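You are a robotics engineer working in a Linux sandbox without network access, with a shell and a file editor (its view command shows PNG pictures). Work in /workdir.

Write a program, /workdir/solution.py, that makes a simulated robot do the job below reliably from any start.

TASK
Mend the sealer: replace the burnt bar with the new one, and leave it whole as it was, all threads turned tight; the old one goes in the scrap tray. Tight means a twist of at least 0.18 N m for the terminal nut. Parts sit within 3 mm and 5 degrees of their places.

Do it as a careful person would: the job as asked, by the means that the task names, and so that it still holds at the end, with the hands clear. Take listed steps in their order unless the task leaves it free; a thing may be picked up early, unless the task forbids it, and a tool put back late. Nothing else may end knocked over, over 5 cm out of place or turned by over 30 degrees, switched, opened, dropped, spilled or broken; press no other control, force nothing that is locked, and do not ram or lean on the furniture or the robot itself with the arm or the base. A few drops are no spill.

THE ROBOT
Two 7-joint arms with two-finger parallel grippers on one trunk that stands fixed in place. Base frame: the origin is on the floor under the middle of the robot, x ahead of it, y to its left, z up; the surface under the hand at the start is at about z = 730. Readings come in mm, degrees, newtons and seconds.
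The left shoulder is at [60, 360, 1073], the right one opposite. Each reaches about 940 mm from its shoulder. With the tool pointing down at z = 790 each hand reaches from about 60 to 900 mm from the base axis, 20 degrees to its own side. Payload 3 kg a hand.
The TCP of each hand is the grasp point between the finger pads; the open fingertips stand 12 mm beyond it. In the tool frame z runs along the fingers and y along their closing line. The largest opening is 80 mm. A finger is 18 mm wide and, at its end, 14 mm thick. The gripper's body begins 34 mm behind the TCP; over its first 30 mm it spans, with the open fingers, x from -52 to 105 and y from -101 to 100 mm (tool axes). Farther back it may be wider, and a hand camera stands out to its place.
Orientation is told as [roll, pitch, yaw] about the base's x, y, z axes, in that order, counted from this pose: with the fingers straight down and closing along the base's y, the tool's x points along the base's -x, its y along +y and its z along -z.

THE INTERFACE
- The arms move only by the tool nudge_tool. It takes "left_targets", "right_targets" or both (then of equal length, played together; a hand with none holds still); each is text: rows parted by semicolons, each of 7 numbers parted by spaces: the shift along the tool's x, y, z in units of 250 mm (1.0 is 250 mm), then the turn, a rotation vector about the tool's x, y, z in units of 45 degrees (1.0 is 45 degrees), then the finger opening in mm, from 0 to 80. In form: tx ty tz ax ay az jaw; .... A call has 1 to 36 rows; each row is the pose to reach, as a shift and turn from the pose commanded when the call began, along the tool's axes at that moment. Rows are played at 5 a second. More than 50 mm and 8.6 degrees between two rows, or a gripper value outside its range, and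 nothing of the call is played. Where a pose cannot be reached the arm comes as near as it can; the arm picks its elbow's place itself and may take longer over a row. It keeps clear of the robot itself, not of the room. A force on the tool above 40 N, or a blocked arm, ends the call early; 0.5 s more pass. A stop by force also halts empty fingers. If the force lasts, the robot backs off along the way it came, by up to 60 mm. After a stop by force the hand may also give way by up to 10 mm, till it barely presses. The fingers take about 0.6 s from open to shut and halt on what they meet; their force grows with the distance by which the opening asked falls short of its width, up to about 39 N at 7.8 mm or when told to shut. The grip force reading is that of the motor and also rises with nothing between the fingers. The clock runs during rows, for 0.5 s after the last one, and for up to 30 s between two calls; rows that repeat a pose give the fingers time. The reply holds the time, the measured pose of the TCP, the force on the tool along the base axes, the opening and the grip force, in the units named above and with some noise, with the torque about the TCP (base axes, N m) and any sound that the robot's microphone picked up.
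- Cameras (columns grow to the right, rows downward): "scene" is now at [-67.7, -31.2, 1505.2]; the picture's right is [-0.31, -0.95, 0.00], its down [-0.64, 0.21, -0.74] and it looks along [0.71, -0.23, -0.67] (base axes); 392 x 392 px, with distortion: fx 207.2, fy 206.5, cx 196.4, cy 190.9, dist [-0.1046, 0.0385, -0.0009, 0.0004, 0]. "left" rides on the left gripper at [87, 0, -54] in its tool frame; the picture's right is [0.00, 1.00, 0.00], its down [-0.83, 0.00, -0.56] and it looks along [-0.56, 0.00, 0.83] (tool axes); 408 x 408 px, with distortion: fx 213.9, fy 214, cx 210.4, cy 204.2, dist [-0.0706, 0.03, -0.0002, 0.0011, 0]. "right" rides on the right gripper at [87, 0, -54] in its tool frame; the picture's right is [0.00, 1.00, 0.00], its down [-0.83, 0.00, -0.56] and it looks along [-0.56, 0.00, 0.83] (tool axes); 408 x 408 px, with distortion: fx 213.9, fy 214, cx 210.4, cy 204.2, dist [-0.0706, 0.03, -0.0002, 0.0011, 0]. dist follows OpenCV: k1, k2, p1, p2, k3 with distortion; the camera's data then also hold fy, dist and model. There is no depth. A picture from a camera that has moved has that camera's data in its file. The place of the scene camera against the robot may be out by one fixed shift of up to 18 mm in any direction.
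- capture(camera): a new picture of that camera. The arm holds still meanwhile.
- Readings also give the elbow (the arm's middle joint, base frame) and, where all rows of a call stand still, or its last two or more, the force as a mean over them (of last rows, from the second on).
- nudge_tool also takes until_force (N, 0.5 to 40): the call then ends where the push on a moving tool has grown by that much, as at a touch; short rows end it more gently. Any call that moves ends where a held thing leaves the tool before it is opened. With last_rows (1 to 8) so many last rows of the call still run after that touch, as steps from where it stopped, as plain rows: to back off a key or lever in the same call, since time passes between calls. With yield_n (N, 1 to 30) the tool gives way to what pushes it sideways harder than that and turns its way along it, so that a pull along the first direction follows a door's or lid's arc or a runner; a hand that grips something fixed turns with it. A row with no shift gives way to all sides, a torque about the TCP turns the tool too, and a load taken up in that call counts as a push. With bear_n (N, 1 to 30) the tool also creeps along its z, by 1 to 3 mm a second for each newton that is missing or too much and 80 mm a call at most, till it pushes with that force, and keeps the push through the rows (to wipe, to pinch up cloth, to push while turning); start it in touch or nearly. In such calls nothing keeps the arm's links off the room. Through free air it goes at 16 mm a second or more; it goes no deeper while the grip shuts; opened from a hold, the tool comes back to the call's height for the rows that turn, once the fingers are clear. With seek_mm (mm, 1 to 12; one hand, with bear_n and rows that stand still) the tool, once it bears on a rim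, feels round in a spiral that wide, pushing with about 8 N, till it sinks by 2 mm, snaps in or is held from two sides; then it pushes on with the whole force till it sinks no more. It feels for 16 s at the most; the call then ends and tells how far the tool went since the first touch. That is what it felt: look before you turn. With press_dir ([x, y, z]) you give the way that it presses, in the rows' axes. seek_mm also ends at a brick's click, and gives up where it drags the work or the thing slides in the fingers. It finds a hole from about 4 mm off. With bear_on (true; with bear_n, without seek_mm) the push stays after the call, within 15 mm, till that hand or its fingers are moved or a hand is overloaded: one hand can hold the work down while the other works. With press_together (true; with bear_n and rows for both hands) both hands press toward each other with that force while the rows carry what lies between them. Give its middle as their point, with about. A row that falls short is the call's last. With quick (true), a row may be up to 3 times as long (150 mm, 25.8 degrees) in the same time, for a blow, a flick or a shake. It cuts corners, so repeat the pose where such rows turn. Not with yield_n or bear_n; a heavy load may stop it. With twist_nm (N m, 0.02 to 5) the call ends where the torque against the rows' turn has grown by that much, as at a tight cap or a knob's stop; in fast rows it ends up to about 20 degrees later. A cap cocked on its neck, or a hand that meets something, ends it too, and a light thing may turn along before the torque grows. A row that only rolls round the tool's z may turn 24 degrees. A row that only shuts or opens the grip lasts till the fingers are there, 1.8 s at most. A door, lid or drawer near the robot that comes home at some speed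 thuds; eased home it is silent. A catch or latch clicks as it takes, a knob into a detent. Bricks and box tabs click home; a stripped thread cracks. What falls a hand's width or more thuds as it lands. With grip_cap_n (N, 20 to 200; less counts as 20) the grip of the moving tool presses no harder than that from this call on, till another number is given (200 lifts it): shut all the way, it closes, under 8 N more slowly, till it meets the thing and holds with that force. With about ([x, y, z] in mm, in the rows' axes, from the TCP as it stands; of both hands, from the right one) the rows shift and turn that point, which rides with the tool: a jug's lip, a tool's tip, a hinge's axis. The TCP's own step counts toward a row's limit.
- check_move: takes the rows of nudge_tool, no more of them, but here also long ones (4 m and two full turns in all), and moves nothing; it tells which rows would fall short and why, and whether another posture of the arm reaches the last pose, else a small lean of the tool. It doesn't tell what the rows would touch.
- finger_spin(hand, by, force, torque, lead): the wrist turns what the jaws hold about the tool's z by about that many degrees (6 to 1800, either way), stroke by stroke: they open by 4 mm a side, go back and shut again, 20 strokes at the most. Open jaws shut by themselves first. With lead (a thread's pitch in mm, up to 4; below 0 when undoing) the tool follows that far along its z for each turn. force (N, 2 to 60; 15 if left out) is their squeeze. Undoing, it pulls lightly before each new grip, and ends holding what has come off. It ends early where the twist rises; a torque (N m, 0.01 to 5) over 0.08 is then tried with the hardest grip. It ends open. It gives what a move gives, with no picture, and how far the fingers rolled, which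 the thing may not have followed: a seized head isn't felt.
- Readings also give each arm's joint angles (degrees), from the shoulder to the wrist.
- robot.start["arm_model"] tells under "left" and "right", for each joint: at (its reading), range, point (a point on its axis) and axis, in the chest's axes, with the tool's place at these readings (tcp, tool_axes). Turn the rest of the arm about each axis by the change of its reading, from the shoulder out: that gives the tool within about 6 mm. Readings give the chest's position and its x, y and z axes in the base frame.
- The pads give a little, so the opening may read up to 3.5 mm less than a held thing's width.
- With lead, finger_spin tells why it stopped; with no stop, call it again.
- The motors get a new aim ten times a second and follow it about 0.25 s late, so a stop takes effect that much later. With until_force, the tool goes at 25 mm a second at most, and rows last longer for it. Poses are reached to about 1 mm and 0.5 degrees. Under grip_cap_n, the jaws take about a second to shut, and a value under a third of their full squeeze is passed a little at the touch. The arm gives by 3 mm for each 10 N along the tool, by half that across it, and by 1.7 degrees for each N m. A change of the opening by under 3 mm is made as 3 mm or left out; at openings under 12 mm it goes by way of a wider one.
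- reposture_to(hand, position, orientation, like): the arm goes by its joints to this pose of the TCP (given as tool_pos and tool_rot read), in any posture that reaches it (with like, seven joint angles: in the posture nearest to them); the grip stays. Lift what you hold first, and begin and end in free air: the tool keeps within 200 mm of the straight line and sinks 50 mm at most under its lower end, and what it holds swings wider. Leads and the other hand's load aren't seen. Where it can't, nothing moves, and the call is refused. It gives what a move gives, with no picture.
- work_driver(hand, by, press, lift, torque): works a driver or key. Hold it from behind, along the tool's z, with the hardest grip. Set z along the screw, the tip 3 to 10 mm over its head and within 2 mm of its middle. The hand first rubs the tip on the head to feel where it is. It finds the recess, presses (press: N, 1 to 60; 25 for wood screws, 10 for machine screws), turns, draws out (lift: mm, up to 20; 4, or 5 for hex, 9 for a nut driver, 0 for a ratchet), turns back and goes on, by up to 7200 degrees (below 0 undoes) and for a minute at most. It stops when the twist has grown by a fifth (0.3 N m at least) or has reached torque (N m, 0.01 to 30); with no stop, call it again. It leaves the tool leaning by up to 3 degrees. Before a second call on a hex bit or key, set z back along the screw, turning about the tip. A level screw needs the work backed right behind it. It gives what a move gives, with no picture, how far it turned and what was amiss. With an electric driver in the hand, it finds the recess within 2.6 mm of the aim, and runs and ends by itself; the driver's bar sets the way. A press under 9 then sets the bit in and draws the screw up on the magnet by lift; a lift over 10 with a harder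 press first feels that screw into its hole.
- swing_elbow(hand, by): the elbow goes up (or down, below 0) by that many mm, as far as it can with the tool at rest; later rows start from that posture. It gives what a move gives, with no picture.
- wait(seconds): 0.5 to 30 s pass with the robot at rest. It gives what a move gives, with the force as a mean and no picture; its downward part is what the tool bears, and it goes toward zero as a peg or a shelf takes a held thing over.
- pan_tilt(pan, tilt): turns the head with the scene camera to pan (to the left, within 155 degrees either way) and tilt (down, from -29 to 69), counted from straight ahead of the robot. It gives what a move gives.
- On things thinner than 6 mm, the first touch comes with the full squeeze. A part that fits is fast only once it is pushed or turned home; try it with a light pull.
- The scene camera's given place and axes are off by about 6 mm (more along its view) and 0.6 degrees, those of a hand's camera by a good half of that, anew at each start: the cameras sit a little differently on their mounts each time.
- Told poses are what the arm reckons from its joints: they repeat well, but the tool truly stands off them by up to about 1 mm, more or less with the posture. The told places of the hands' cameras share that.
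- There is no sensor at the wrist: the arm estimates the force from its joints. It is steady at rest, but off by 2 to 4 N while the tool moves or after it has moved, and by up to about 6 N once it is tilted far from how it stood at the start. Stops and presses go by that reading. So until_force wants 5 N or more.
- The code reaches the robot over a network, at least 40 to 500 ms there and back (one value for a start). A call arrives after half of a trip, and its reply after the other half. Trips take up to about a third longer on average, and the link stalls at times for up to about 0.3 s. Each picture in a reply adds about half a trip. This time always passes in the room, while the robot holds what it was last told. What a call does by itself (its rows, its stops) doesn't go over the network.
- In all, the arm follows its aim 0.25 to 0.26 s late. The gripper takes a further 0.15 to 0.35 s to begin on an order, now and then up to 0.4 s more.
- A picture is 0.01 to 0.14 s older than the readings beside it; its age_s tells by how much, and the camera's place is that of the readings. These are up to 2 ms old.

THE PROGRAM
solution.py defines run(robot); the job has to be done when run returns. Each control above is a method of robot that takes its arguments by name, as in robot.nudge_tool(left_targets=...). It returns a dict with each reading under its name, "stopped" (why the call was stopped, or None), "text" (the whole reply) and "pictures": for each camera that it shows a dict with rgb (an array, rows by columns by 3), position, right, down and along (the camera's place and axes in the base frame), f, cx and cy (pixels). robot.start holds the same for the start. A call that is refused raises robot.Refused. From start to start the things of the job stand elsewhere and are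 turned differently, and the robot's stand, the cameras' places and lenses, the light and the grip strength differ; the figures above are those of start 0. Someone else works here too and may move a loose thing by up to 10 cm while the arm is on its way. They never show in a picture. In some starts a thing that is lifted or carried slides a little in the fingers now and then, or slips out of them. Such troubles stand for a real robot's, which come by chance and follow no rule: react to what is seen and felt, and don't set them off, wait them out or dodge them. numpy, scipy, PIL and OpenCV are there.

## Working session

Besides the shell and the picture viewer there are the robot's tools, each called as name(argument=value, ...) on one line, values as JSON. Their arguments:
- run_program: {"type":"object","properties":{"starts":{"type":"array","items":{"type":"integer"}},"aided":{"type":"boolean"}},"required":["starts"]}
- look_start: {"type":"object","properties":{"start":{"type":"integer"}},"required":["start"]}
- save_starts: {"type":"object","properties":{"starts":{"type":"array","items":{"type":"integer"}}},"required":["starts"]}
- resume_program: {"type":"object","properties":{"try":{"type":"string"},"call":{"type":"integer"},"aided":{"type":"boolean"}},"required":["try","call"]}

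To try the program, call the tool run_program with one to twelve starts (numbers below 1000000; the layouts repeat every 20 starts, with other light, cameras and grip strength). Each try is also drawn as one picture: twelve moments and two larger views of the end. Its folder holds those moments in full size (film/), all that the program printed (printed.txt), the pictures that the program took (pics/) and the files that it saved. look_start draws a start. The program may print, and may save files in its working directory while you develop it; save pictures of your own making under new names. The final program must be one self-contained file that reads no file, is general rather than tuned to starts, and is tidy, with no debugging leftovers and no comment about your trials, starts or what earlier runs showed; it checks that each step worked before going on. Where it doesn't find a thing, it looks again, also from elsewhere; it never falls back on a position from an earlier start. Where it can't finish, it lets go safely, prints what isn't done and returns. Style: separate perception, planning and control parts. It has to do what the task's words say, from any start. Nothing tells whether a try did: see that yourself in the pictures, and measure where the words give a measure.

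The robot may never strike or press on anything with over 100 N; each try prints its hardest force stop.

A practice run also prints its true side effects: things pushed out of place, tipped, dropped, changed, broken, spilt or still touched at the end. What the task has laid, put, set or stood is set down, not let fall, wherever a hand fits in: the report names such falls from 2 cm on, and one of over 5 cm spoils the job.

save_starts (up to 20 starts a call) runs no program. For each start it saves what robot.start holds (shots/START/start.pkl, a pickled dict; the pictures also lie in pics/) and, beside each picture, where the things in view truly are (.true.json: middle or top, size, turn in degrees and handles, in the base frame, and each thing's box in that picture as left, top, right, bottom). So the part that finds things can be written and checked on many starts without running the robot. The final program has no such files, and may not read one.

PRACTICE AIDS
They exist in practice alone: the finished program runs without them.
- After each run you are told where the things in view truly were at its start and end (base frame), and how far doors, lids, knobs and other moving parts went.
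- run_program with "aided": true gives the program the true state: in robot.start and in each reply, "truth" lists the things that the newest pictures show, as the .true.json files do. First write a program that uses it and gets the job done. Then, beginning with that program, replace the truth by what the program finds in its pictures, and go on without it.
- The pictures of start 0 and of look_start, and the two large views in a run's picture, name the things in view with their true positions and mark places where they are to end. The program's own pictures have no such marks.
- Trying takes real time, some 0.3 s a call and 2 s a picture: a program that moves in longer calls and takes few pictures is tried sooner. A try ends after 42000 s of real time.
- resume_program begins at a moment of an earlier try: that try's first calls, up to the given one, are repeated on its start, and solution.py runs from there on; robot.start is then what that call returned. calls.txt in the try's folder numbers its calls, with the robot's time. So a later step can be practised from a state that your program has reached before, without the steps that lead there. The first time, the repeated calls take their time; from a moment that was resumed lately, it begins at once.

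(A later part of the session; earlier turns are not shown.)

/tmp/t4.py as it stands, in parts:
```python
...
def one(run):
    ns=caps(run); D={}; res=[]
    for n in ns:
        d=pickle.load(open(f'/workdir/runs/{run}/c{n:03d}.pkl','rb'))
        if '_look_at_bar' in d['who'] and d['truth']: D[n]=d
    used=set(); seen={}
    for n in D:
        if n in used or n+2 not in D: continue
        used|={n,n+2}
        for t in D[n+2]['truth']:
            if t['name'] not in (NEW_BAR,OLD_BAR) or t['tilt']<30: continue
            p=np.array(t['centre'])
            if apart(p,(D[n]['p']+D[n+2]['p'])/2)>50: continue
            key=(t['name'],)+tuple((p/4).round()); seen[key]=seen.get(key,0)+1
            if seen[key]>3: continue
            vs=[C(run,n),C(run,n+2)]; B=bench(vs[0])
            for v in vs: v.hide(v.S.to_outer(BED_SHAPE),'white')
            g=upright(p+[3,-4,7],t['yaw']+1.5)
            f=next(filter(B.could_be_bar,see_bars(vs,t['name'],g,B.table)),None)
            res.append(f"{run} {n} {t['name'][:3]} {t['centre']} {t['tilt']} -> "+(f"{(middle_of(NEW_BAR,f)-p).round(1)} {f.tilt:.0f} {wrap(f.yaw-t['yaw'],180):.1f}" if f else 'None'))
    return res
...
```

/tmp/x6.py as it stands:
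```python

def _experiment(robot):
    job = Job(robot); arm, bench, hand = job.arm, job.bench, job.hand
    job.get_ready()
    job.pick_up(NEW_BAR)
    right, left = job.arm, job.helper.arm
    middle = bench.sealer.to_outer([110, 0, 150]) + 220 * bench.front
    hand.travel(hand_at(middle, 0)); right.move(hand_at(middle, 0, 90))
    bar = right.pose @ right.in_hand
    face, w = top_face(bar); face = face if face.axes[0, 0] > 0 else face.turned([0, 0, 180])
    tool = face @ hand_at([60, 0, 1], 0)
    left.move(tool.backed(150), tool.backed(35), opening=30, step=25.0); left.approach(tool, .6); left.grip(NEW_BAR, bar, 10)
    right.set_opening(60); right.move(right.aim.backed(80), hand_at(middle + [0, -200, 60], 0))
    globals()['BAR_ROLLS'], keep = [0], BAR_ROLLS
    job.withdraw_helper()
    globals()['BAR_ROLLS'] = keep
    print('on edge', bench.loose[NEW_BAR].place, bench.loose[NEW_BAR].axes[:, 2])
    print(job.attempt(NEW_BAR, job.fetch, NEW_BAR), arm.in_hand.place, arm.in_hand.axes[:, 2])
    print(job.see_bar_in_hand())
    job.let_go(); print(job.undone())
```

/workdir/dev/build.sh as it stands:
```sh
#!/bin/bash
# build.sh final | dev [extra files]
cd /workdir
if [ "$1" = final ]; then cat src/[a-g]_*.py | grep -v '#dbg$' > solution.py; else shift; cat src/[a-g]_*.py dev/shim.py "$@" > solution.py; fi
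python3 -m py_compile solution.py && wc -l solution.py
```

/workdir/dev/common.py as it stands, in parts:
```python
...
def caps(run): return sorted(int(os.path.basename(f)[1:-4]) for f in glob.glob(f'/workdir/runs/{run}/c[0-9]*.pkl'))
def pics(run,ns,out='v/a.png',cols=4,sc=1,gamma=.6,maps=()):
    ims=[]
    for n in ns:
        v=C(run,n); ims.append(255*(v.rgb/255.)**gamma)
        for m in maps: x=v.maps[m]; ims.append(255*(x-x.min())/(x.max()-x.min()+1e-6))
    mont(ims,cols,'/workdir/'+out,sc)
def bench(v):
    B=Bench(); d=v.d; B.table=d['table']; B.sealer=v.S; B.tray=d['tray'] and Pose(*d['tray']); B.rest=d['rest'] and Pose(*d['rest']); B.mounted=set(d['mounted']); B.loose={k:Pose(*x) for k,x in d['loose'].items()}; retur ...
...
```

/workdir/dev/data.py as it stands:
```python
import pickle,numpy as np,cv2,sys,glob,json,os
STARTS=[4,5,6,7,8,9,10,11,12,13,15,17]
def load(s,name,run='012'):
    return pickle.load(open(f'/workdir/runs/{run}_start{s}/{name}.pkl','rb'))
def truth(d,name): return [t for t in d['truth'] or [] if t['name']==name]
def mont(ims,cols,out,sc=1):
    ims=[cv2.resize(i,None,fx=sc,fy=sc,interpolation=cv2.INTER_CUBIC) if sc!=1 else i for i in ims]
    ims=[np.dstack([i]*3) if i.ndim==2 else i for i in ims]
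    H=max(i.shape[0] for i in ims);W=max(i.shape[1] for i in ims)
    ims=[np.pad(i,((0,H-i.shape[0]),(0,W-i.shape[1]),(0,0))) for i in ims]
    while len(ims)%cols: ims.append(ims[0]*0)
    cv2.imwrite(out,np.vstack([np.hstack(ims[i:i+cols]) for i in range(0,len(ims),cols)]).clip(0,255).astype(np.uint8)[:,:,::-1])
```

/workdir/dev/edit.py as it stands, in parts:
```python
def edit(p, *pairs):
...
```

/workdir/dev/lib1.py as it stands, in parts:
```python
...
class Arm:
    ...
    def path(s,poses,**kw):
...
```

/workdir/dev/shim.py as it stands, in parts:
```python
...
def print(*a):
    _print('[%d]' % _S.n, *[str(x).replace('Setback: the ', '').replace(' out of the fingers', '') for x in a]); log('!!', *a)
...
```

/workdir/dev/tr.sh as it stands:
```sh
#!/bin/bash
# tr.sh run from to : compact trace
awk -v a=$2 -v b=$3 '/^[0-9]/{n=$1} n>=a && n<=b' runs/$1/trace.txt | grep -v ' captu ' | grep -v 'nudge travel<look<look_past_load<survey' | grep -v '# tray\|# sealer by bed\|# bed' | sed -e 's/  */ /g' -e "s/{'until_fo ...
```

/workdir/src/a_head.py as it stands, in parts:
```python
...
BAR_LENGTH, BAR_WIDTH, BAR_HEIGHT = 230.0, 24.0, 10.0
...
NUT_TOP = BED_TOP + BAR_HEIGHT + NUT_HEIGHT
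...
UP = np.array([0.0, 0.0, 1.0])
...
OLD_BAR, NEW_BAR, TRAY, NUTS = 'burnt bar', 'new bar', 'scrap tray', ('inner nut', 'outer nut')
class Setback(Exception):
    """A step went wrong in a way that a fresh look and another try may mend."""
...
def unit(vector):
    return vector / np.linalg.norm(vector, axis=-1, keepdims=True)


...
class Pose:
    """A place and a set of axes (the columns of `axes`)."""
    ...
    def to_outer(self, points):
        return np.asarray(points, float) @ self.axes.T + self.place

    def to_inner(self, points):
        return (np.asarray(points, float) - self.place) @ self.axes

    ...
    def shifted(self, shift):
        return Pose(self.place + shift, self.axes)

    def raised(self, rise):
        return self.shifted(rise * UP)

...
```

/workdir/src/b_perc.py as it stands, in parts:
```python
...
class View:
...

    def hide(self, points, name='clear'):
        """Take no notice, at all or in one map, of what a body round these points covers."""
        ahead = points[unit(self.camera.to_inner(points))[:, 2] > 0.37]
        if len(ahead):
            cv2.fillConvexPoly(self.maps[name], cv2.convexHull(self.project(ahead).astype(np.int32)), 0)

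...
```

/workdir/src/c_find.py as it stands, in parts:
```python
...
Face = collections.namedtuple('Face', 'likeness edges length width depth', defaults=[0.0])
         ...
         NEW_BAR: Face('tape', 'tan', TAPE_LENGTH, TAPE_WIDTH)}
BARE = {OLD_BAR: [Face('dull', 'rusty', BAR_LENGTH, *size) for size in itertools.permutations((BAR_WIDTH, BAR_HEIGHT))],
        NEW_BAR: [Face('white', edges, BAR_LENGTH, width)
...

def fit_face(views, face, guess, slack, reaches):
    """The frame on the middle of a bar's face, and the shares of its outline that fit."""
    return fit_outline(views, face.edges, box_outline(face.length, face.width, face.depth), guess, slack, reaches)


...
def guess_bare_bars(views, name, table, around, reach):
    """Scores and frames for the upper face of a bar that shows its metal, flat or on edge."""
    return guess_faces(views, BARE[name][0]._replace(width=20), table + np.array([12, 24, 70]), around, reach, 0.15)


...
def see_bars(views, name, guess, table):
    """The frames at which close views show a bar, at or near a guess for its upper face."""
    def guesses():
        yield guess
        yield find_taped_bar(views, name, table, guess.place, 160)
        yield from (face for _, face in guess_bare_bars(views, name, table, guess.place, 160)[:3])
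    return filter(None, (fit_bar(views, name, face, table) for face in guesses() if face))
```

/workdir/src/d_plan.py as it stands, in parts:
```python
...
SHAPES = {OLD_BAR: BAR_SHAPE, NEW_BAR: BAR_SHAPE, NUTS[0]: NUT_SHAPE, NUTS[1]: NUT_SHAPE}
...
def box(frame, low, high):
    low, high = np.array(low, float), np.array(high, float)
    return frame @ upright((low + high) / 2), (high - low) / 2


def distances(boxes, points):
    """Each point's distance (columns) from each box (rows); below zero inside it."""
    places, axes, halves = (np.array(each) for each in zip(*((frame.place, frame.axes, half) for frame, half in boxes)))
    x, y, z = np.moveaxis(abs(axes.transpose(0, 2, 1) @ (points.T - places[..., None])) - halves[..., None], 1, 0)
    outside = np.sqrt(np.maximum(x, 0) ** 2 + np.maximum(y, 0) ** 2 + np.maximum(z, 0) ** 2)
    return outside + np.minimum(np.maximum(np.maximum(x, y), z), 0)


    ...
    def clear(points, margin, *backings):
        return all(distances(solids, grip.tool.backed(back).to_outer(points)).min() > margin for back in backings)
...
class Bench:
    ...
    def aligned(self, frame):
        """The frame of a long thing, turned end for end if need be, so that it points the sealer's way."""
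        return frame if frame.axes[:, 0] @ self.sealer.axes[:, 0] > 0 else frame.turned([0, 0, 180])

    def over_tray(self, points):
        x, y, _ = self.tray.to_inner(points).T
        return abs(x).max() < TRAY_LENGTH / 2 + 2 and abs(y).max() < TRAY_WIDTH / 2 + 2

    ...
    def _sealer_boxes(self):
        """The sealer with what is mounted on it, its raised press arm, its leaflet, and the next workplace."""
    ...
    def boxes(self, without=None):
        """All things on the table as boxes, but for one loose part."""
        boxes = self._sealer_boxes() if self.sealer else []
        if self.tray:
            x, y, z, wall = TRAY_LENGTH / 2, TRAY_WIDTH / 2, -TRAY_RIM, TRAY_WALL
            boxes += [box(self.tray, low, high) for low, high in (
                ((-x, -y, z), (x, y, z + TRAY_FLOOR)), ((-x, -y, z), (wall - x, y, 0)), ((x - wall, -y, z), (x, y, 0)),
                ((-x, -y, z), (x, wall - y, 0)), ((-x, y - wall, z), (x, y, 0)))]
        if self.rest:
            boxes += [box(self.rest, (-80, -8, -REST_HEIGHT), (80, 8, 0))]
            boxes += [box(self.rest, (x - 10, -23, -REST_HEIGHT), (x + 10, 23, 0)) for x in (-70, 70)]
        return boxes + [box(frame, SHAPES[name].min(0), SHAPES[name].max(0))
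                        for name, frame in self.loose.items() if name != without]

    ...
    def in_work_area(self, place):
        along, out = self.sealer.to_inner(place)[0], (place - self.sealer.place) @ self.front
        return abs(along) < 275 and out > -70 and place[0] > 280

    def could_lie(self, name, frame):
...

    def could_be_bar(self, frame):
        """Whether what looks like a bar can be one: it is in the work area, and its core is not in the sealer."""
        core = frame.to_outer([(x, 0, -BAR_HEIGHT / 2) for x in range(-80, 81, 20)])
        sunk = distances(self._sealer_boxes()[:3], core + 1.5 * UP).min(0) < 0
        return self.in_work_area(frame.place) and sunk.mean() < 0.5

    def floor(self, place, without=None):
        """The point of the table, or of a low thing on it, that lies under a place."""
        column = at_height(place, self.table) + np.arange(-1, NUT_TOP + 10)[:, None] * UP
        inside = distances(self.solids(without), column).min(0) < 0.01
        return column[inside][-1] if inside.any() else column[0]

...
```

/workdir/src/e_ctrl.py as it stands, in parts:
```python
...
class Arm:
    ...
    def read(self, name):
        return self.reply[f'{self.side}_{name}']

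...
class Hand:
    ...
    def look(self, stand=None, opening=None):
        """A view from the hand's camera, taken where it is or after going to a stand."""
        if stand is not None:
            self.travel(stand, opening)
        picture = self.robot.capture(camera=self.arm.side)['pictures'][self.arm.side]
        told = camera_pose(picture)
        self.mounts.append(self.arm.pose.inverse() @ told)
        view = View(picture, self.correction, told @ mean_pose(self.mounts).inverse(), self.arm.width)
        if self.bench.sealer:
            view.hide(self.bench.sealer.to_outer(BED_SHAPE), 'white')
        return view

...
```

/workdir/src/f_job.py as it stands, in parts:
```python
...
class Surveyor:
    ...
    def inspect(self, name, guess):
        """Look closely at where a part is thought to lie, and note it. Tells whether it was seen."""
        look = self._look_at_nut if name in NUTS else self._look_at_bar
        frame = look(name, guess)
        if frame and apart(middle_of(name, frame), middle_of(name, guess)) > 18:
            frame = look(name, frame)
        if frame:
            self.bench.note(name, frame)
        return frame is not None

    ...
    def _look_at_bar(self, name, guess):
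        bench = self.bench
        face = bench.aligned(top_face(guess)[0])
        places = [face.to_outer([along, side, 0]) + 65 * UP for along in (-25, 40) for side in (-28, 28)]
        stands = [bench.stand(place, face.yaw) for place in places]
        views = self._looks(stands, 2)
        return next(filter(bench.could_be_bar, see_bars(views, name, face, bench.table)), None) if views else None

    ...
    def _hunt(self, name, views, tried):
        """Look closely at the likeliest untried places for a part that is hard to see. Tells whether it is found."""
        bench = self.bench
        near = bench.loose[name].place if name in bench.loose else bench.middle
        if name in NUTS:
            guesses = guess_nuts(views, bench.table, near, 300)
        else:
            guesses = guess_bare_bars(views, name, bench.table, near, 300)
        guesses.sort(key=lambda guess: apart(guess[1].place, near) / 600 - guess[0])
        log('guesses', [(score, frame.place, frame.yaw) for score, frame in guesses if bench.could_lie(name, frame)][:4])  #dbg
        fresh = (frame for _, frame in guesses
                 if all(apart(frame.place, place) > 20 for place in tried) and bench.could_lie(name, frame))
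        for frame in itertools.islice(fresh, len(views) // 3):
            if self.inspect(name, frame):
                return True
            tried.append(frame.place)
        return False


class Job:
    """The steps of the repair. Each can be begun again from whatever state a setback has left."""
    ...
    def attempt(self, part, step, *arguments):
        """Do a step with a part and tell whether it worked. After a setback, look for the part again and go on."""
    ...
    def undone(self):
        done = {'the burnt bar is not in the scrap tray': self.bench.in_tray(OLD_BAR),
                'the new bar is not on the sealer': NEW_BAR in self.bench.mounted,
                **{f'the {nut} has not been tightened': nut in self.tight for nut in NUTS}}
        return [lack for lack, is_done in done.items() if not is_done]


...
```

View /workdir/v/a.png

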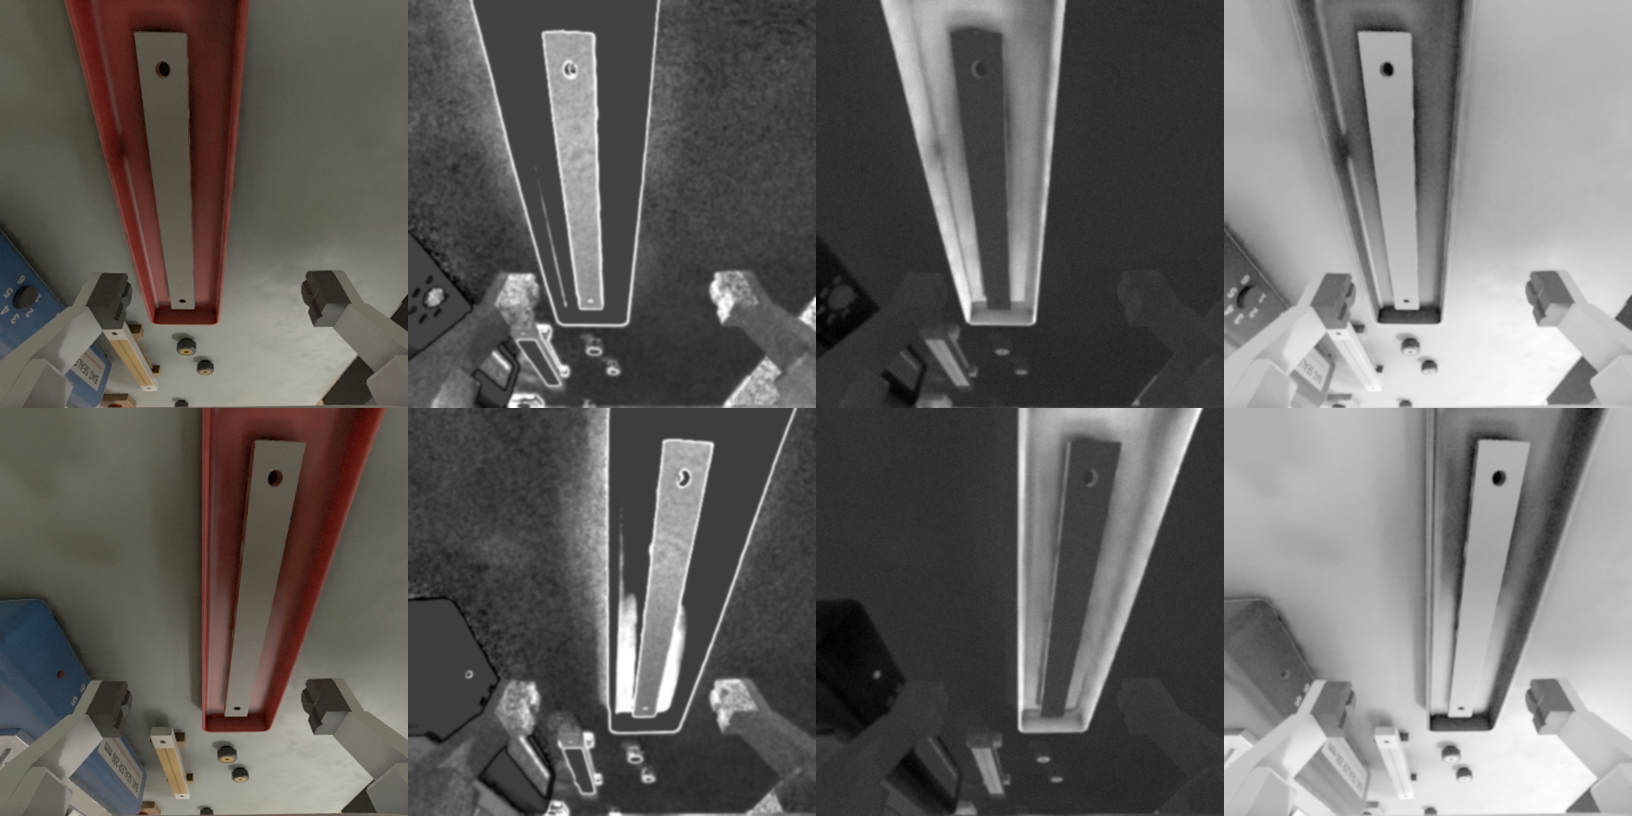

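```bash
cd /workdir && dev/tr.sh 038_start61 430 552 175 | grep -v '# taped\|# rest\|# bar \|_look_at_bar\|measure_sealer\|draw_back' | sed -e 's/ j \[[^]]*\] e[-0-9]*//' | awk '!/# bare/ || ($(NF-1)>0.5)' | head -70
```

```text
430 1124.9 set_opening<grip<take<pick_up [378.5, 15.9, 744.7] [-0.1, 0.1, 90.2] F [-0.7, -0.3, 0.5] w 23.2 
431 1126.3 feel<take<pick_up<fetch uf10.0 [378.5, 16.1, 756.1] [-0.1, 0.1, 90.2] F [0.3, 0.9, -2.4] w 23.2 
432 1134.4 travel<wrapped<fit_new_bar<_experiment [666.7, -132.4, 849.3] [-0.2, 0.1, 91.8] F [-1.8, 0.2, -1.2] w 23.2 
433 1135.9 travel<wrapped<fit_new_bar<_experiment [687.8, -142.6, 841.9] [-0.3, 0.2, 91.8] F [0.0, 0.4, -1.6] w 23.2 
 # INJECT new bar 0.80
434 1138.3 wrapped<fit_new_bar<_experiment [688.0, -142.8, 841.6] [0.2, 0.0, 91.8] F [-0.8, -1.0, -0.2] w 0.0 
 # !! Setback: the new bar slipped out of the fingers.
 # guesses ((0.28 [653.1 -88.01 754.7 ] 90.00) (0.20 [ 585.6 -205.51 754.7 ] 87.00) (0.20 [ 570.6 -213.01 742.7 ] 96.00) (0.19 [ 585.6 -255.51 754.7 ] 90.00))
 # bare 10.00 pale [650.65 -91.71 736.28] 89.83 [ 0.06 -0.02 1. ] 0.20 0.52 0.39
 # bare 24.00 pale [811.74 -86.31 740.05] 84.05 [-0.06 -0.01 1. ] 0.25 0.62 0.31
 # bare 10.00 pale [802.94 -85.66 739.67] 85.22 [ 0.22 -0.05 0.97] 0.00 0.98 0.47
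 # bare 24.00 pale [804.92 -88.45 737.12] 86.50 [ 0.59 -0.09 0.8 ] 0.08 0.98 0.44
 # bare 10.00 pale [807.22 -88.14 747.84] 83.27 [-0.01 -0.01 1. ] 0.00 0.56 -0.11
 # guesses ((0.31 [653.1 -85.51 754.7 ] 90.00) (0.28 [660.6 -90.51 742.7 ] 90.00) (0.53 [ 498.1 -315.51 742.7 ] 84.00) (0.49 [ 498.1 -300.51 754.7 ] 87.00))
 # bare 24.00 pale [ 497.65 -318.47 745.67] 85.07 [-0.03 -0.03 1. ] 0.72 0.77 0.60
 # bare 10.00 tan [ 509.65 -311.44 762.1 ] 85.01 [-0.07 0.02 1. ] 0.12 0.58 -0.23
 # lies new bar [ 497.99 -318.13 735.68] 85.07 [ 0.03 0.03 -1. ] [-272.65 199.08 -62.72 -73.49 182.24 -55.32] False
 # bare 24.00 pale [ 497.57 -322.36 746.48] 85.11 [-0.03 -0.05 1. ] 0.89 0.66 0.61
 # lies new bar [ 497.88 -321.91 736.49] 85.11 [ 0.03 0.05 -1. ] [-276.11 199.26 -63. -77.06 182.38 -53.42] False
 # grip ([ 497.46 -322.52 749.97] [85.11 -1.57 -2.75] 24.00 31.00) True
468 1233.7 travel<take<pick_up<fetch [496.1, -324.0, 778.2] [-1.3, -2.9, 85.1] F [0.3, -1.2, 0.7] w 30.6 
469 1235.9 feel<approach<take<pick_up uf8.0 [497.8, -322.2, 749.5] [-1.7, -2.8, 85.1] F [-0.4, 0.0, 0.6] w 30.6 
470 1237.4 set_opening<grip<take<pick_up [497.4, -322.6, 749.5] [-1.7, -2.8, 85.1] F [-0.5, 0.2, 0.2] w 23.2 
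471 1240.0 feel<take<pick_up<fetch uf10.0 [497.0, -322.9, 777.3] [-1.7, -2.8, 85.0] F [-0.7, -1.1, -3.3] w 23.2 
472 1246.3 travel<turn_over<fetch<fit_new_bar [468.8, -34.1, 944.0] [-0.3, -0.1, 0.2] F [1.3, -1.0, -1.6] w 23.2 
473 1249.4 turn_over<fetch<fit_new_bar<_experiment [468.5, -34.8, 944.3] [89.9, -0.2, -0.2] F [-3.1, -3.4, 0.3] w 23.2 
474 1253.6 turn_over<fetch<fit_new_bar<_experiment [469.1, -34.8, 943.9] [89.7, -0.1, -0.2] F [-3.8, -3.8, -0.8] w 23.2 
475 1256.1 feel<approach<turn_over<fetch uf8.0 [469.1, -34.9, 943.9] [89.7, -0.1, -0.2] F [-3.9, -3.6, -0.5] w 23.2 
476 1257.5 set_opening<grip<turn_over<fetch [469.1, -34.9, 944.1] [90.2, -0.2, -0.2] F [-4.0, -3.9, 0.9] w 23.2 
477 1259.0 set_opening<turn_over<fetch<fit_new_bar [469.0, -34.8, 944.2] [89.7, -0.1, -0.2] F [-3.9, -2.9, 0.4] w 60.0 
478 1263.6 turn_over<fetch<fit_new_bar<_experiment [468.9, -235.4, 1004.9] [-0.2, 0.0, -0.4] F [-0.6, 0.7, -0.9] w 60.0 
479 1266.7 turn_over<fetch<fit_new_bar<_experiment [469.2, -234.8, 1004.9] [-0.1, 0.1, -0.4] F [0.1, 0.0, 0.2] w 60.0 
480 1275.1 travel<set_down<park<withdraw_helper [469.1, -234.8, 1004.9] [-0.1, 0.1, -0.4] F [-0.2, -0.5, 0.5] w 60.0 
481 1281.4 feel<set_down<park<withdraw_helper uf6.0 [469.2, -234.8, 1004.9] [-0.1, 0.1, -0.4] F [-0.2, -0.6, 0.5] w 60.0 29 (left hand): the TOUCH 
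 # set down new bar True [ 0.15 -0.41 0. ]
482 1282.7 set_opening<set_down<park<withdraw_helper [469.1, -234.8, 1004.9] [-0.1, 0.1, -0.4] F [-0.2, -0.6, 0.5] w 60.0 
483 1284.3 set_down<park<withdraw_helper<turn_over [469.1, -234.9, 1004.9] [-0.1, 0.1, -0.4] F [-0.2, -0.7, 0.5] w 60.0 
484 1292.2 travel<withdraw_helper<turn_over<fetch [469.1, -234.8, 1004.9] [-0.1, 0.1, -0.4] F [-0.3, 0.4, -0.6] w 60.0 
 # bare 24.00 tan [380.77 1.79 740.33] 90.01 [ 0. -0. 1.] 0.21 0.72 -0.02
 # bare 10.00 tan [380.87 -14.36 762.33] 90.03 [-0.05 -0.01 1. ] 1.00 0.52 -0.01
 # !! Setback: the new bar is not where it was.
 # guesses ((0.28 [ 579.19 -180.66 742.7 ] 78.00) (0.24 [ 576.69 -180.66 754.7 ] 78.00) (0.28 [659.19 -90.66 742.7 ] 90.00) (0.26 [ 651.69 -100.66 754.7 ] 90.00))
 # bare 24.00 pale [ 657.43 -134.95 746.57] 90.21 [-0.06 0. 1. ] 0.36 0.58 0.69
 # bare 24.00 tan [ 656.31 -104.07 748.43] 87.43 [0.41 0.05 0.91] 0.01 0.60 0.75
 # bare 24.00 pale [658.07 -77.73 745.34] 90.60 [ 0.1 -0.02 0.99] 0.25 0.69 0.72
 # bare 24.00 tan [656.56 -61.74 748.1 ] 89.41 [0.33 0.01 0.95] 0.16 0.59 0.57
 # bare 24.00 pale [655.92 -68.05 748.26] 95.23 [ 0.01 -0.15 0.99] 0.27 0.55 0.62
 # bare 24.00 tan [656.08 -69.96 748.8 ] 90.18 [ 0.3 -0. 0.95] 0.12 0.57 0.63
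 # guesses ((0.30 [651.69 -98.16 754.7 ] 90.00) (0.26 [ 579.19 -175.66 742.7 ] 78.00) (0.23 [ 574.19 -180.66 754.7 ] 78.00))
 # !! Setback: the hand met something on its way.
 # guesses ((0.27 [ 579.19 -180.66 742.7 ] 78.00) (0.26 [651.69 -88.16 754.7 ] 90.00) (0.24 [ 576.69 -180.66 754.7 ] 78.00) (0.27 [659.19 -93.16 742.7 ] 90.00))
 # bare 24.00 pale [ 656.77 -135.66 746.47] 90.32 [-0.02 -0. 1. ] 0.27 0.61 0.68
 # bare 24.00 tan [ 655.95 -104.2 747.9 ] 87.59 [0.41 0.05 0.91] 0.01 0.62 0.76
 # bare 24.00 pale [656.06 -64.1 747.1 ] 95.17 [ 0.09 -0.15 0.98] 0.16 0.58 0.62
 # bare 24.00 tan [655.31 -69.63 748.86] 90.40 [ 0.3 -0.01 0.95] 0.08 0.57 0.64
 # bare 24.00 pale [ 657.09 -115.48 745.93] 90.46 [ 0.03 -0.01 1. ] 0.27 0.61 0.75
 # bare 24.00 tan [ 655.97 -112.01 747.57] 92.02 [ 0.25 -0.05 0.97] 0.01 0.51 0.76
 # guesses ((0.30 [ 651.69 -103.16 754.7 ] 90.00) (0.26 [ 576.69 -180.66 742.7 ] 78.00) (0.23 [ 574.19 -180.66 754.7 ] 78.00))
 # bare 24.00 pale [ 652.77 -105.06 760.27] 90.08 [0.49 0. 0.87] 0.08 0.51 0.05
 # bare 10.00 pale [ 652.19 -109.77 736.21] 90.50 [ 0.14 -0.05 0.99] 0.14 0.51 0.41
 # bare 10.00 pale [742.7 -57.01 761.41] 93.59 [ 0.33 -0.07 0.94] 0.11 0.52 0.33
 # bare 24.00 pale [794.42 45.7 692.79] 92.39 [-0.18 -0.08 0.98] 0.12 0.61 0.34
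 # bare 10.00 pale [742.77 -92.93 760.96] 91.46 [ 0.6 -0.01 0.8 ] 0.00 0.70 0.41
 # guesses ((0.34 [294.19 106.84 754.7 ] 93.00) (0.24 [ 579.19 -180.66 742.7 ] 78.00) (0.26 [ 651.69 -103.16 754.7 ] 90.00) (0.21 [ 576.69 -175.66 754.7 ] 78.00))
 # bare 24.00 pale [151.88 156.67 741.88] 89.35 [ 0.01 -0.02 1. ] 0.07 0.60 0.05
 # bare 10.00 pale [158.34 157.24 742.69] 88.87 [ 0.05 -0.03 1. ] 0.00 0.57 0.14
 # bare 24.00 pale [150.92 266.8 743.47] 90.15 [ 0.11 -0. 0.99] 0.00 0.74 0.43
 # !! Setback: the new bar was not found.
```

```bash
cd /workdir && cat > /tmp/p1.py <<'E'
exec(open('/workdir/dev/common.py').read())
print([n for n in caps('038_start61') if 434<n<470])
pics('038_start61',[438,440,442,444,446,449,451,453],cols=4)
E
python3 /tmp/p1.py; dev/tr.sh 038_start61 508 517 175 | grep -v '# ' | cut -c1-200
```

```text
[438, 440, 442, 444, 446, 449, 451, 453, 456, 458, 461, 463, 465, 467]
514 1372.3 travel<look<_looks<_look_at_bar [624.4, -123.7, 830.5] [-0.1, -0.2, 90.0] F [-2.2, 0.2, 1.4] w 80.0 j [-43.2, 44.9] e-133 
516 1373.9 travel<look<_looks<_look_at_bar [643.5, -123.1, 829.8] [-0.8, -0.2, 89.7] F [-3.2, -1.5, 2.0] w 80.0 j [-44.4, 46.2] e-134 e tool passed its limit at 41 N (the read
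517 1375.0 set_opening<draw_back<clear_hands<_experiment [643.5, -123.1, 830.0] [-0.7, -0.2, 89.7] F [-2.8, -1.4, 0.8] w 80.0 j [-44.3, 46.4] e-134 ['stops so far: 1, the hard
```

View /workdir/v/a.png

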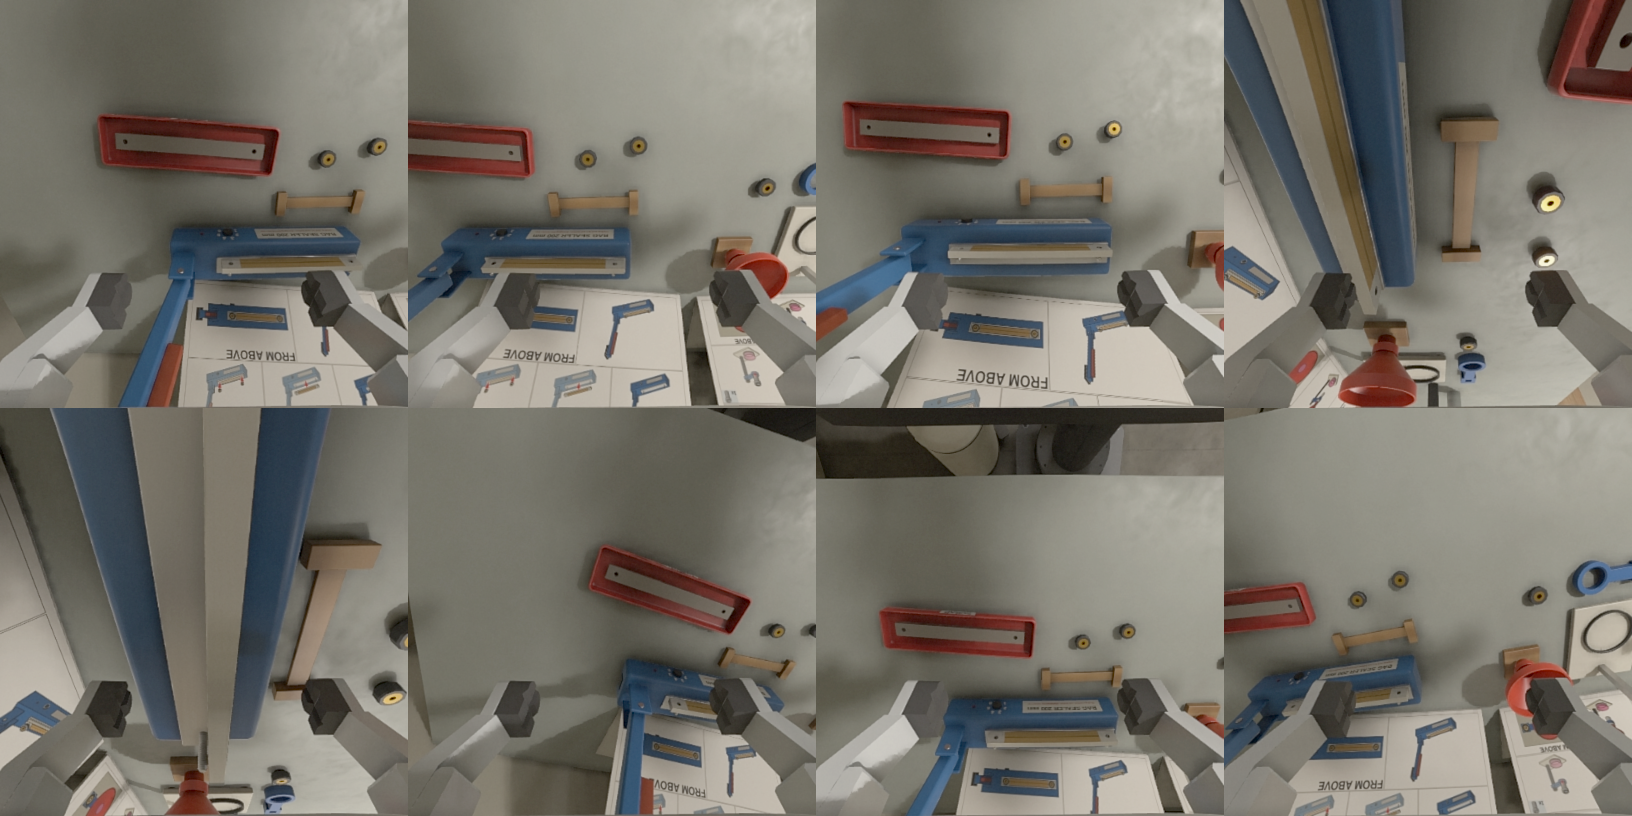

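```bash
cd /workdir && cat > /tmp/e3.py <<'E'
import sys; sys.path.insert(0,'/workdir/dev')
from edit import edit
edit('b_perc.py',
('''    def hide(self, points, name='clear'):
        """Take no notice, at all or in one map, of what a body round these points covers."""
        ahead = points[unit(self.camera.to_inner(points))[:, 2] > 0.37]
        if len(ahead):
            cv2''','''    def hide(self, points, names=('clear',)):
        """Take no notice, at all or in some of the maps, of what a body round these points covers."""
        ahead = points[unit(self.camera.to_inner(points))[:, 2] > 0.37]
        for name in names if len(ahead) else ():
            cv2'''))
edit('e_ctrl.py',("BED_SHAPE), 'white')","BED_SHAPE), ('white', 'dull'))"))
edit('c_find.py',
(('BARE = {OLD_BAR','def fit_face('),
'''BARE = {name: [Face(likeness, edges, BAR_LENGTH, width, depth if edges == 'rusty' else 0.0)
               for width, depth in itertools.permutations((BAR_WIDTH, BAR_HEIGHT)) for edges in (colour, 'pale')]
        for name, likeness, colour in ((OLD_BAR, 'dull', 'rusty'), (NEW_BAR, 'white', 'tan'))}


'''),
('''        yield from (face for _, face in guess_bare_bars(views, name, table, guess.place, 160)[:3])
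''','''        yield from (face for _, face in guess_bare_bars(views, name, table, guess.place, 160)[:3])
        yield from (guess.shifted(aside * guess.axes[:, 1]) for aside in (-9, 9))
'''))
edit('d_plan.py',
('''        return abs(along) < 275 and out > -70 and place[0] > 280
''','''        return place[0] > 280 and (abs(along) < 275 and out > -70 or bool(self.tray) and self.over_tray([place]))
'''),
(('''    def could_be_bar(self, frame):''','''    def floor(self'''),'''    def could_be(self, name, frame):
        """Whether what looks like a bar can be this one: in the work area, not in the sealer, and not the other."""
        core = frame.to_outer([(x, 0, -BAR_HEIGHT / 2) for x in range(-80, 81, 20)])
        taken = distances(self._sealer_boxes()[:3], core + 1.5 * UP).min(0) < 0
        for other in {OLD_BAR, NEW_BAR}.intersection(self.loose) - {name}:
            taken |= distances([part_box(other, self.loose[other])], core)[0] < 2
        return self.in_work_area(frame.place) and taken.mean() < 0.5

'''),
('''def distances(boxes, points):''','''def part_box(name, frame):
    return box(frame, SHAPES[name].min(0), SHAPES[name].max(0))


def distances(boxes, points):'''),
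('''        return boxes + [box(frame, SHAPES[name].min(0), SHAPES[name].max(0))
                        for name, frame in self.loose.items() if name != without]''','''        return boxes + [part_box(name, frame) for name, frame in self.loose.items() if name != without]'''))
edit('f_job.py',
('''        return next(filter(bench.could_be_bar, see_bars(views, name, face, bench.table)), None) if views else None''',
'''        frames = see_bars(views, name, face, bench.table) if views else []
        return next((frame for frame in frames if bench.could_be(name, frame)), None)'''),
('''            if frame:
                bench.loose[name] = bench.aligned(frame)''','''            if frame and bench.could_be(name, frame):
                bench.loose[name] = bench.aligned(frame)'''),
('''            guesses = guess_bare_bars(views, name, bench.table, near, 300)
''','''            on_bed = (0.3, bench.sealer.raised(BAR_WIDTH - 4))
            guesses = guess_bare_bars(views, name, bench.table, near, 300) + [on_bed]
'''))
E
python3 /tmp/e3.py; sed -i "s/v.hide(v.S.to_outer(BED_SHAPE),'white')/v.hide(v.S.to_outer(BED_SHAPE),('white','dull'))/; s/f=next(filter(B.could_be_bar,see_bars(vs,t\['name'\],g,B.table)),None)/f=next((f for f in see_bars(vs,t['name'],g,B.table) if B.could_be(t['name'],f)),None)/; s/Pool(8)/Pool(2)/; s/seen\[key\]>3/seen[key]>2/" /tmp/t4.py; python3 /tmp/t4.py > /tmp/t4.out; wc -l /tmp/t4.out; python3 - <<'E'
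import re
for l in open('/tmp/t4.out'):
    if 'None' in l: print(l,end=''); continue
    m=re.search(r'\] (\d+) -> \[(.*)\] (\d+) (\S+)',l); e=[float(x) for x in m[2].split()]; t=int(m[1]); ft=int(m[3])
    dt=min(abs(t-ft),abs(180-t-ft))
    if max(abs(e[0]),abs(e[1]))>2 or abs(e[2])>2.5 or dt>5 or abs(float(m[4]))>1: print(l,end='')
E
```

```text
83 /tmp/t4.out
028_start41 241 bur [489.0, -325.0, 739.0] 180 -> [ 0.1 -3.4 -0.1] 1 0.2
028_start41 278 bur [484.0, -325.0, 739.0] 180 -> [-0.4 -4.3  0.2] 1 0.4
028_start41 301 bur [481.0, -325.0, 739.0] 180 -> [ 0.1 -4.2  0.2] 1 -0.5
028_start41 310 bur [481.0, -325.0, 739.0] 180 -> [-0.1 -3.8 -0. ] 1 -0.5
037_start55 144 bur [591.0, -147.0, 742.0] 90 -> [ 0.9 -0.2  2.9] 87 0.7
038_start57 126 bur [626.0, -193.0, 742.0] 90 -> [ 1.9 -1.6  2. ] 83 -0.2
038_start57 141 bur [627.0, -94.0, 742.0] 90 -> [ 2.  -0.1  1.1] 80 0.0
038_start57 145 bur [627.0, -94.0, 742.0] 90 -> [ 2.2 -0.9  0.2] 81 -0.1
038_start58 409 new [651.0, -143.0, 793.0] 180 -> [ 0.7 -0.  -2.8] 174 0.2
038_start58 481 new [656.0, -139.0, 800.0] 90 -> [-0.3 -0.2 -7.1] 79 0.5
038_start59 190 bur [541.0, -118.0, 752.0] 172 -> [-3.6  2.8  1.7] 91 -2.6
038_start61 207 bur [396.0, -145.0, 735.0] 180 -> [ 1.9 -1.1  0.8] 6 0.1
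038_start61 354 new [652.0, -140.0, 795.0] 167 -> [ 1.3 -0.8 -4.4] 176 0.0
038_start61 358 new [652.0, -140.0, 795.0] 167 -> [ 1.2 -0.9 -4.8] 175 0.1
038_start61 444 new [679.0, -143.0, 806.0] 90 -> None
038_start61 537 new [680.0, -142.0, 806.0] 90 -> None
```

```bash
cd /workdir && cat > dev/state.py <<'E'
# state.py RUN CAPTURE 'python statements' : experiment that restores the job's state from a capture
import sys,pickle,numpy as np
run,n,body=sys.argv[1],int(sys.argv[2]),sys.argv[3]
d=pickle.load(open(f'/workdir/runs/{run}/c{n:03d}.pkl','rb'))
P=lambda p: 'None' if p is None else f'Pose({np.array(p[0]).tolist()}, {np.array(p[1]).tolist()})'
print(f'''
def _experiment(robot):
    job = Job(robot); arm, bench, hand = job.arm, job.bench, job.hand
    robot.start['right_joint angles'] = [0.6, -11.5, -0.5, 138.5, -0.2, 53.1, 0.1]
    bench.table = {float(d['table'])}; bench.sealer = {P(d['sealer'])}; bench.tray = {P(d['tray'])}; bench.rest = {P(d['rest'])}
    hand.correction = {P(d['corr'])}; bench.mounted = {d['mounted'] or 'set()'}
    bench.loose = {{{', '.join(f'{k!r}: {P(v)}' for k,v in d['loose'].items())}}}
    job.seats = {{0: bench.table + NUT_TOP, 1: bench.table + NUT_TOP}}
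    def again(part, step, *a):
        first = [True]
        def s(*a):
            if first: first.clear(); raise Setback('resumed')
            step(*a)
        return job.attempt(part, s, *a)
    {body}
    print('done', job.undone())
''')
E
grep -n '^43[3-6] ' runs/038_start61/trace.txt | cut -c1-60; grep -n '1138\.' runs/038_start61/calls.txt | cut -c1-100; python3 dev/state.py 038_start61 438 "bench.loose[OLD_BAR] = upright([497.5, -308, 744.5], 85); again(NEW_BAR, job.fit_new_bar); job.attempt(OLD_BAR, job.check_tray)" > /tmp/x6.py; dev/build.sh dev /tmp/x6.py
```

```text
631:433 1135.9 nudge travel<wrapped<fit_new_bar<_experiment 
633:434 1138.3 nudge wrapped<fit_new_bar<_experiment  [688.0
635:435 1139.6 nudge set_opening<draw_back<clear_hands<_expe
636:436 1141.7 nudge feel<draw_back<clear_hands<_experiment 
498:498 1138.3 s nudge_tool
1930 solution.py
```

resume_program(try="038_start61", call=498, aided=true)

```text
start 61: the program ran to its end; ended at 1743 s after 336 calls; force stops 1, the hardest at 50 N; side effects: none; picture: runs/039_start61/film.png
truly, at the start (base frame, mm): new bar middle [595.0, -58.0, 747.0], turned -92.0 degrees; terminal nut middle [688.0, -45.0, 811.0], turned -90.0 degrees; terminal nut middle [688.0, -245.0, 811.0], turned -90.0 degrees; burnt bar middle [688.0, -145.0, 799.0], turned -90.0 degrees; sealer scrap top [497.0, -307.0, 734.0], turned -95.0 degrees; filling funnel middle [708.0, 190.0, 782.0], turned -90.0 degrees; sealer press arm middle [688.0, -348.0, 987.0], turned to 100.0 degrees (shut 0.0, open 100.0); funnel rest middle [708.0, 190.0, 745.0], turned -90.0 degrees; scrap tray middle [497.0, -307.0, 741.0], turned -95.0 degrees; thumb nut middle [568.0, 220.0, 737.0], turned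 -90.0 degrees; bar rest middle [595.0, -58.0, 736.0], turned -92.0 degrees; filling stand base middle [688.0, 350.0, 819.0], turned -90.0 degrees; ring arm middle [553.0, 348.0, 738.0], turned 0.0 degrees; sealer leaflet middle [895.0, -120.0, 863.0], turned -97.0 degrees; filling stand leaflet middle [927.0, 350.0, 863.0], turned -90.0 degrees; bag sealer middle [685.0, -181.0, 788.0], turned -90.0 degrees
truly, at the end (base frame, mm): new bar middle [660.0, -60.0, 793.0], turned -90.0 degrees; terminal nut middle [498.0, -4.0, 737.0], turned 34.0 degrees; terminal nut middle [518.0, -84.0, 737.0], turned 91.0 degrees; burnt bar middle [498.0, -306.0, 739.0], turned -95.0 degrees; sealer scrap top [497.0, -307.0, 734.0], turned -95.0 degrees; scrap tray middle [497.0, -307.0, 741.0], turned -95.0 degrees; bag sealer middle [685.0, -181.0, 788.0], turned -90.0 degrees; bar rest middle [596.0, -58.0, 736.0], turned -92.0 degrees; ring arm middle [553.0, 348.0, 738.0], turned 0.0 degrees; spacer sleeve middle [633.0, 475.0, 797.0], turned -90.0 degrees; thumb nut middle [568.0, 220.0, 737.0], turned -90.0 degrees; bag spout middle [578.0, 545.0, 763.0], turned -90.0 degrees; sealer leaflet middle [895.0, -120.0, 863.0], turned -97.0 degrees; filling stand base middle [688.0, 350.0, 819.0], turned -90.0 degrees; filling funnel middle [708.0, 190.0, 782.0], turned -90.0 degrees
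truly, parts that move: sealer press arm turns from 0 (shut) to 100 (open) degrees: 100 at the start, 100 to 100 on the way, 100 at the end
[0] Setback: resumed.
[34] new bar is not where it was.
[79] new bar was not found.
[97] new bar is not where it was.
[140] new bar was not found.
[185] new bar was not found.
[203] new bar is not where it was.
[252] new bar was not found.
[265] done ['the new bar is not on the sealer', 'the inner nut has not been tightened', 'the outer nut has not been tightened']
```

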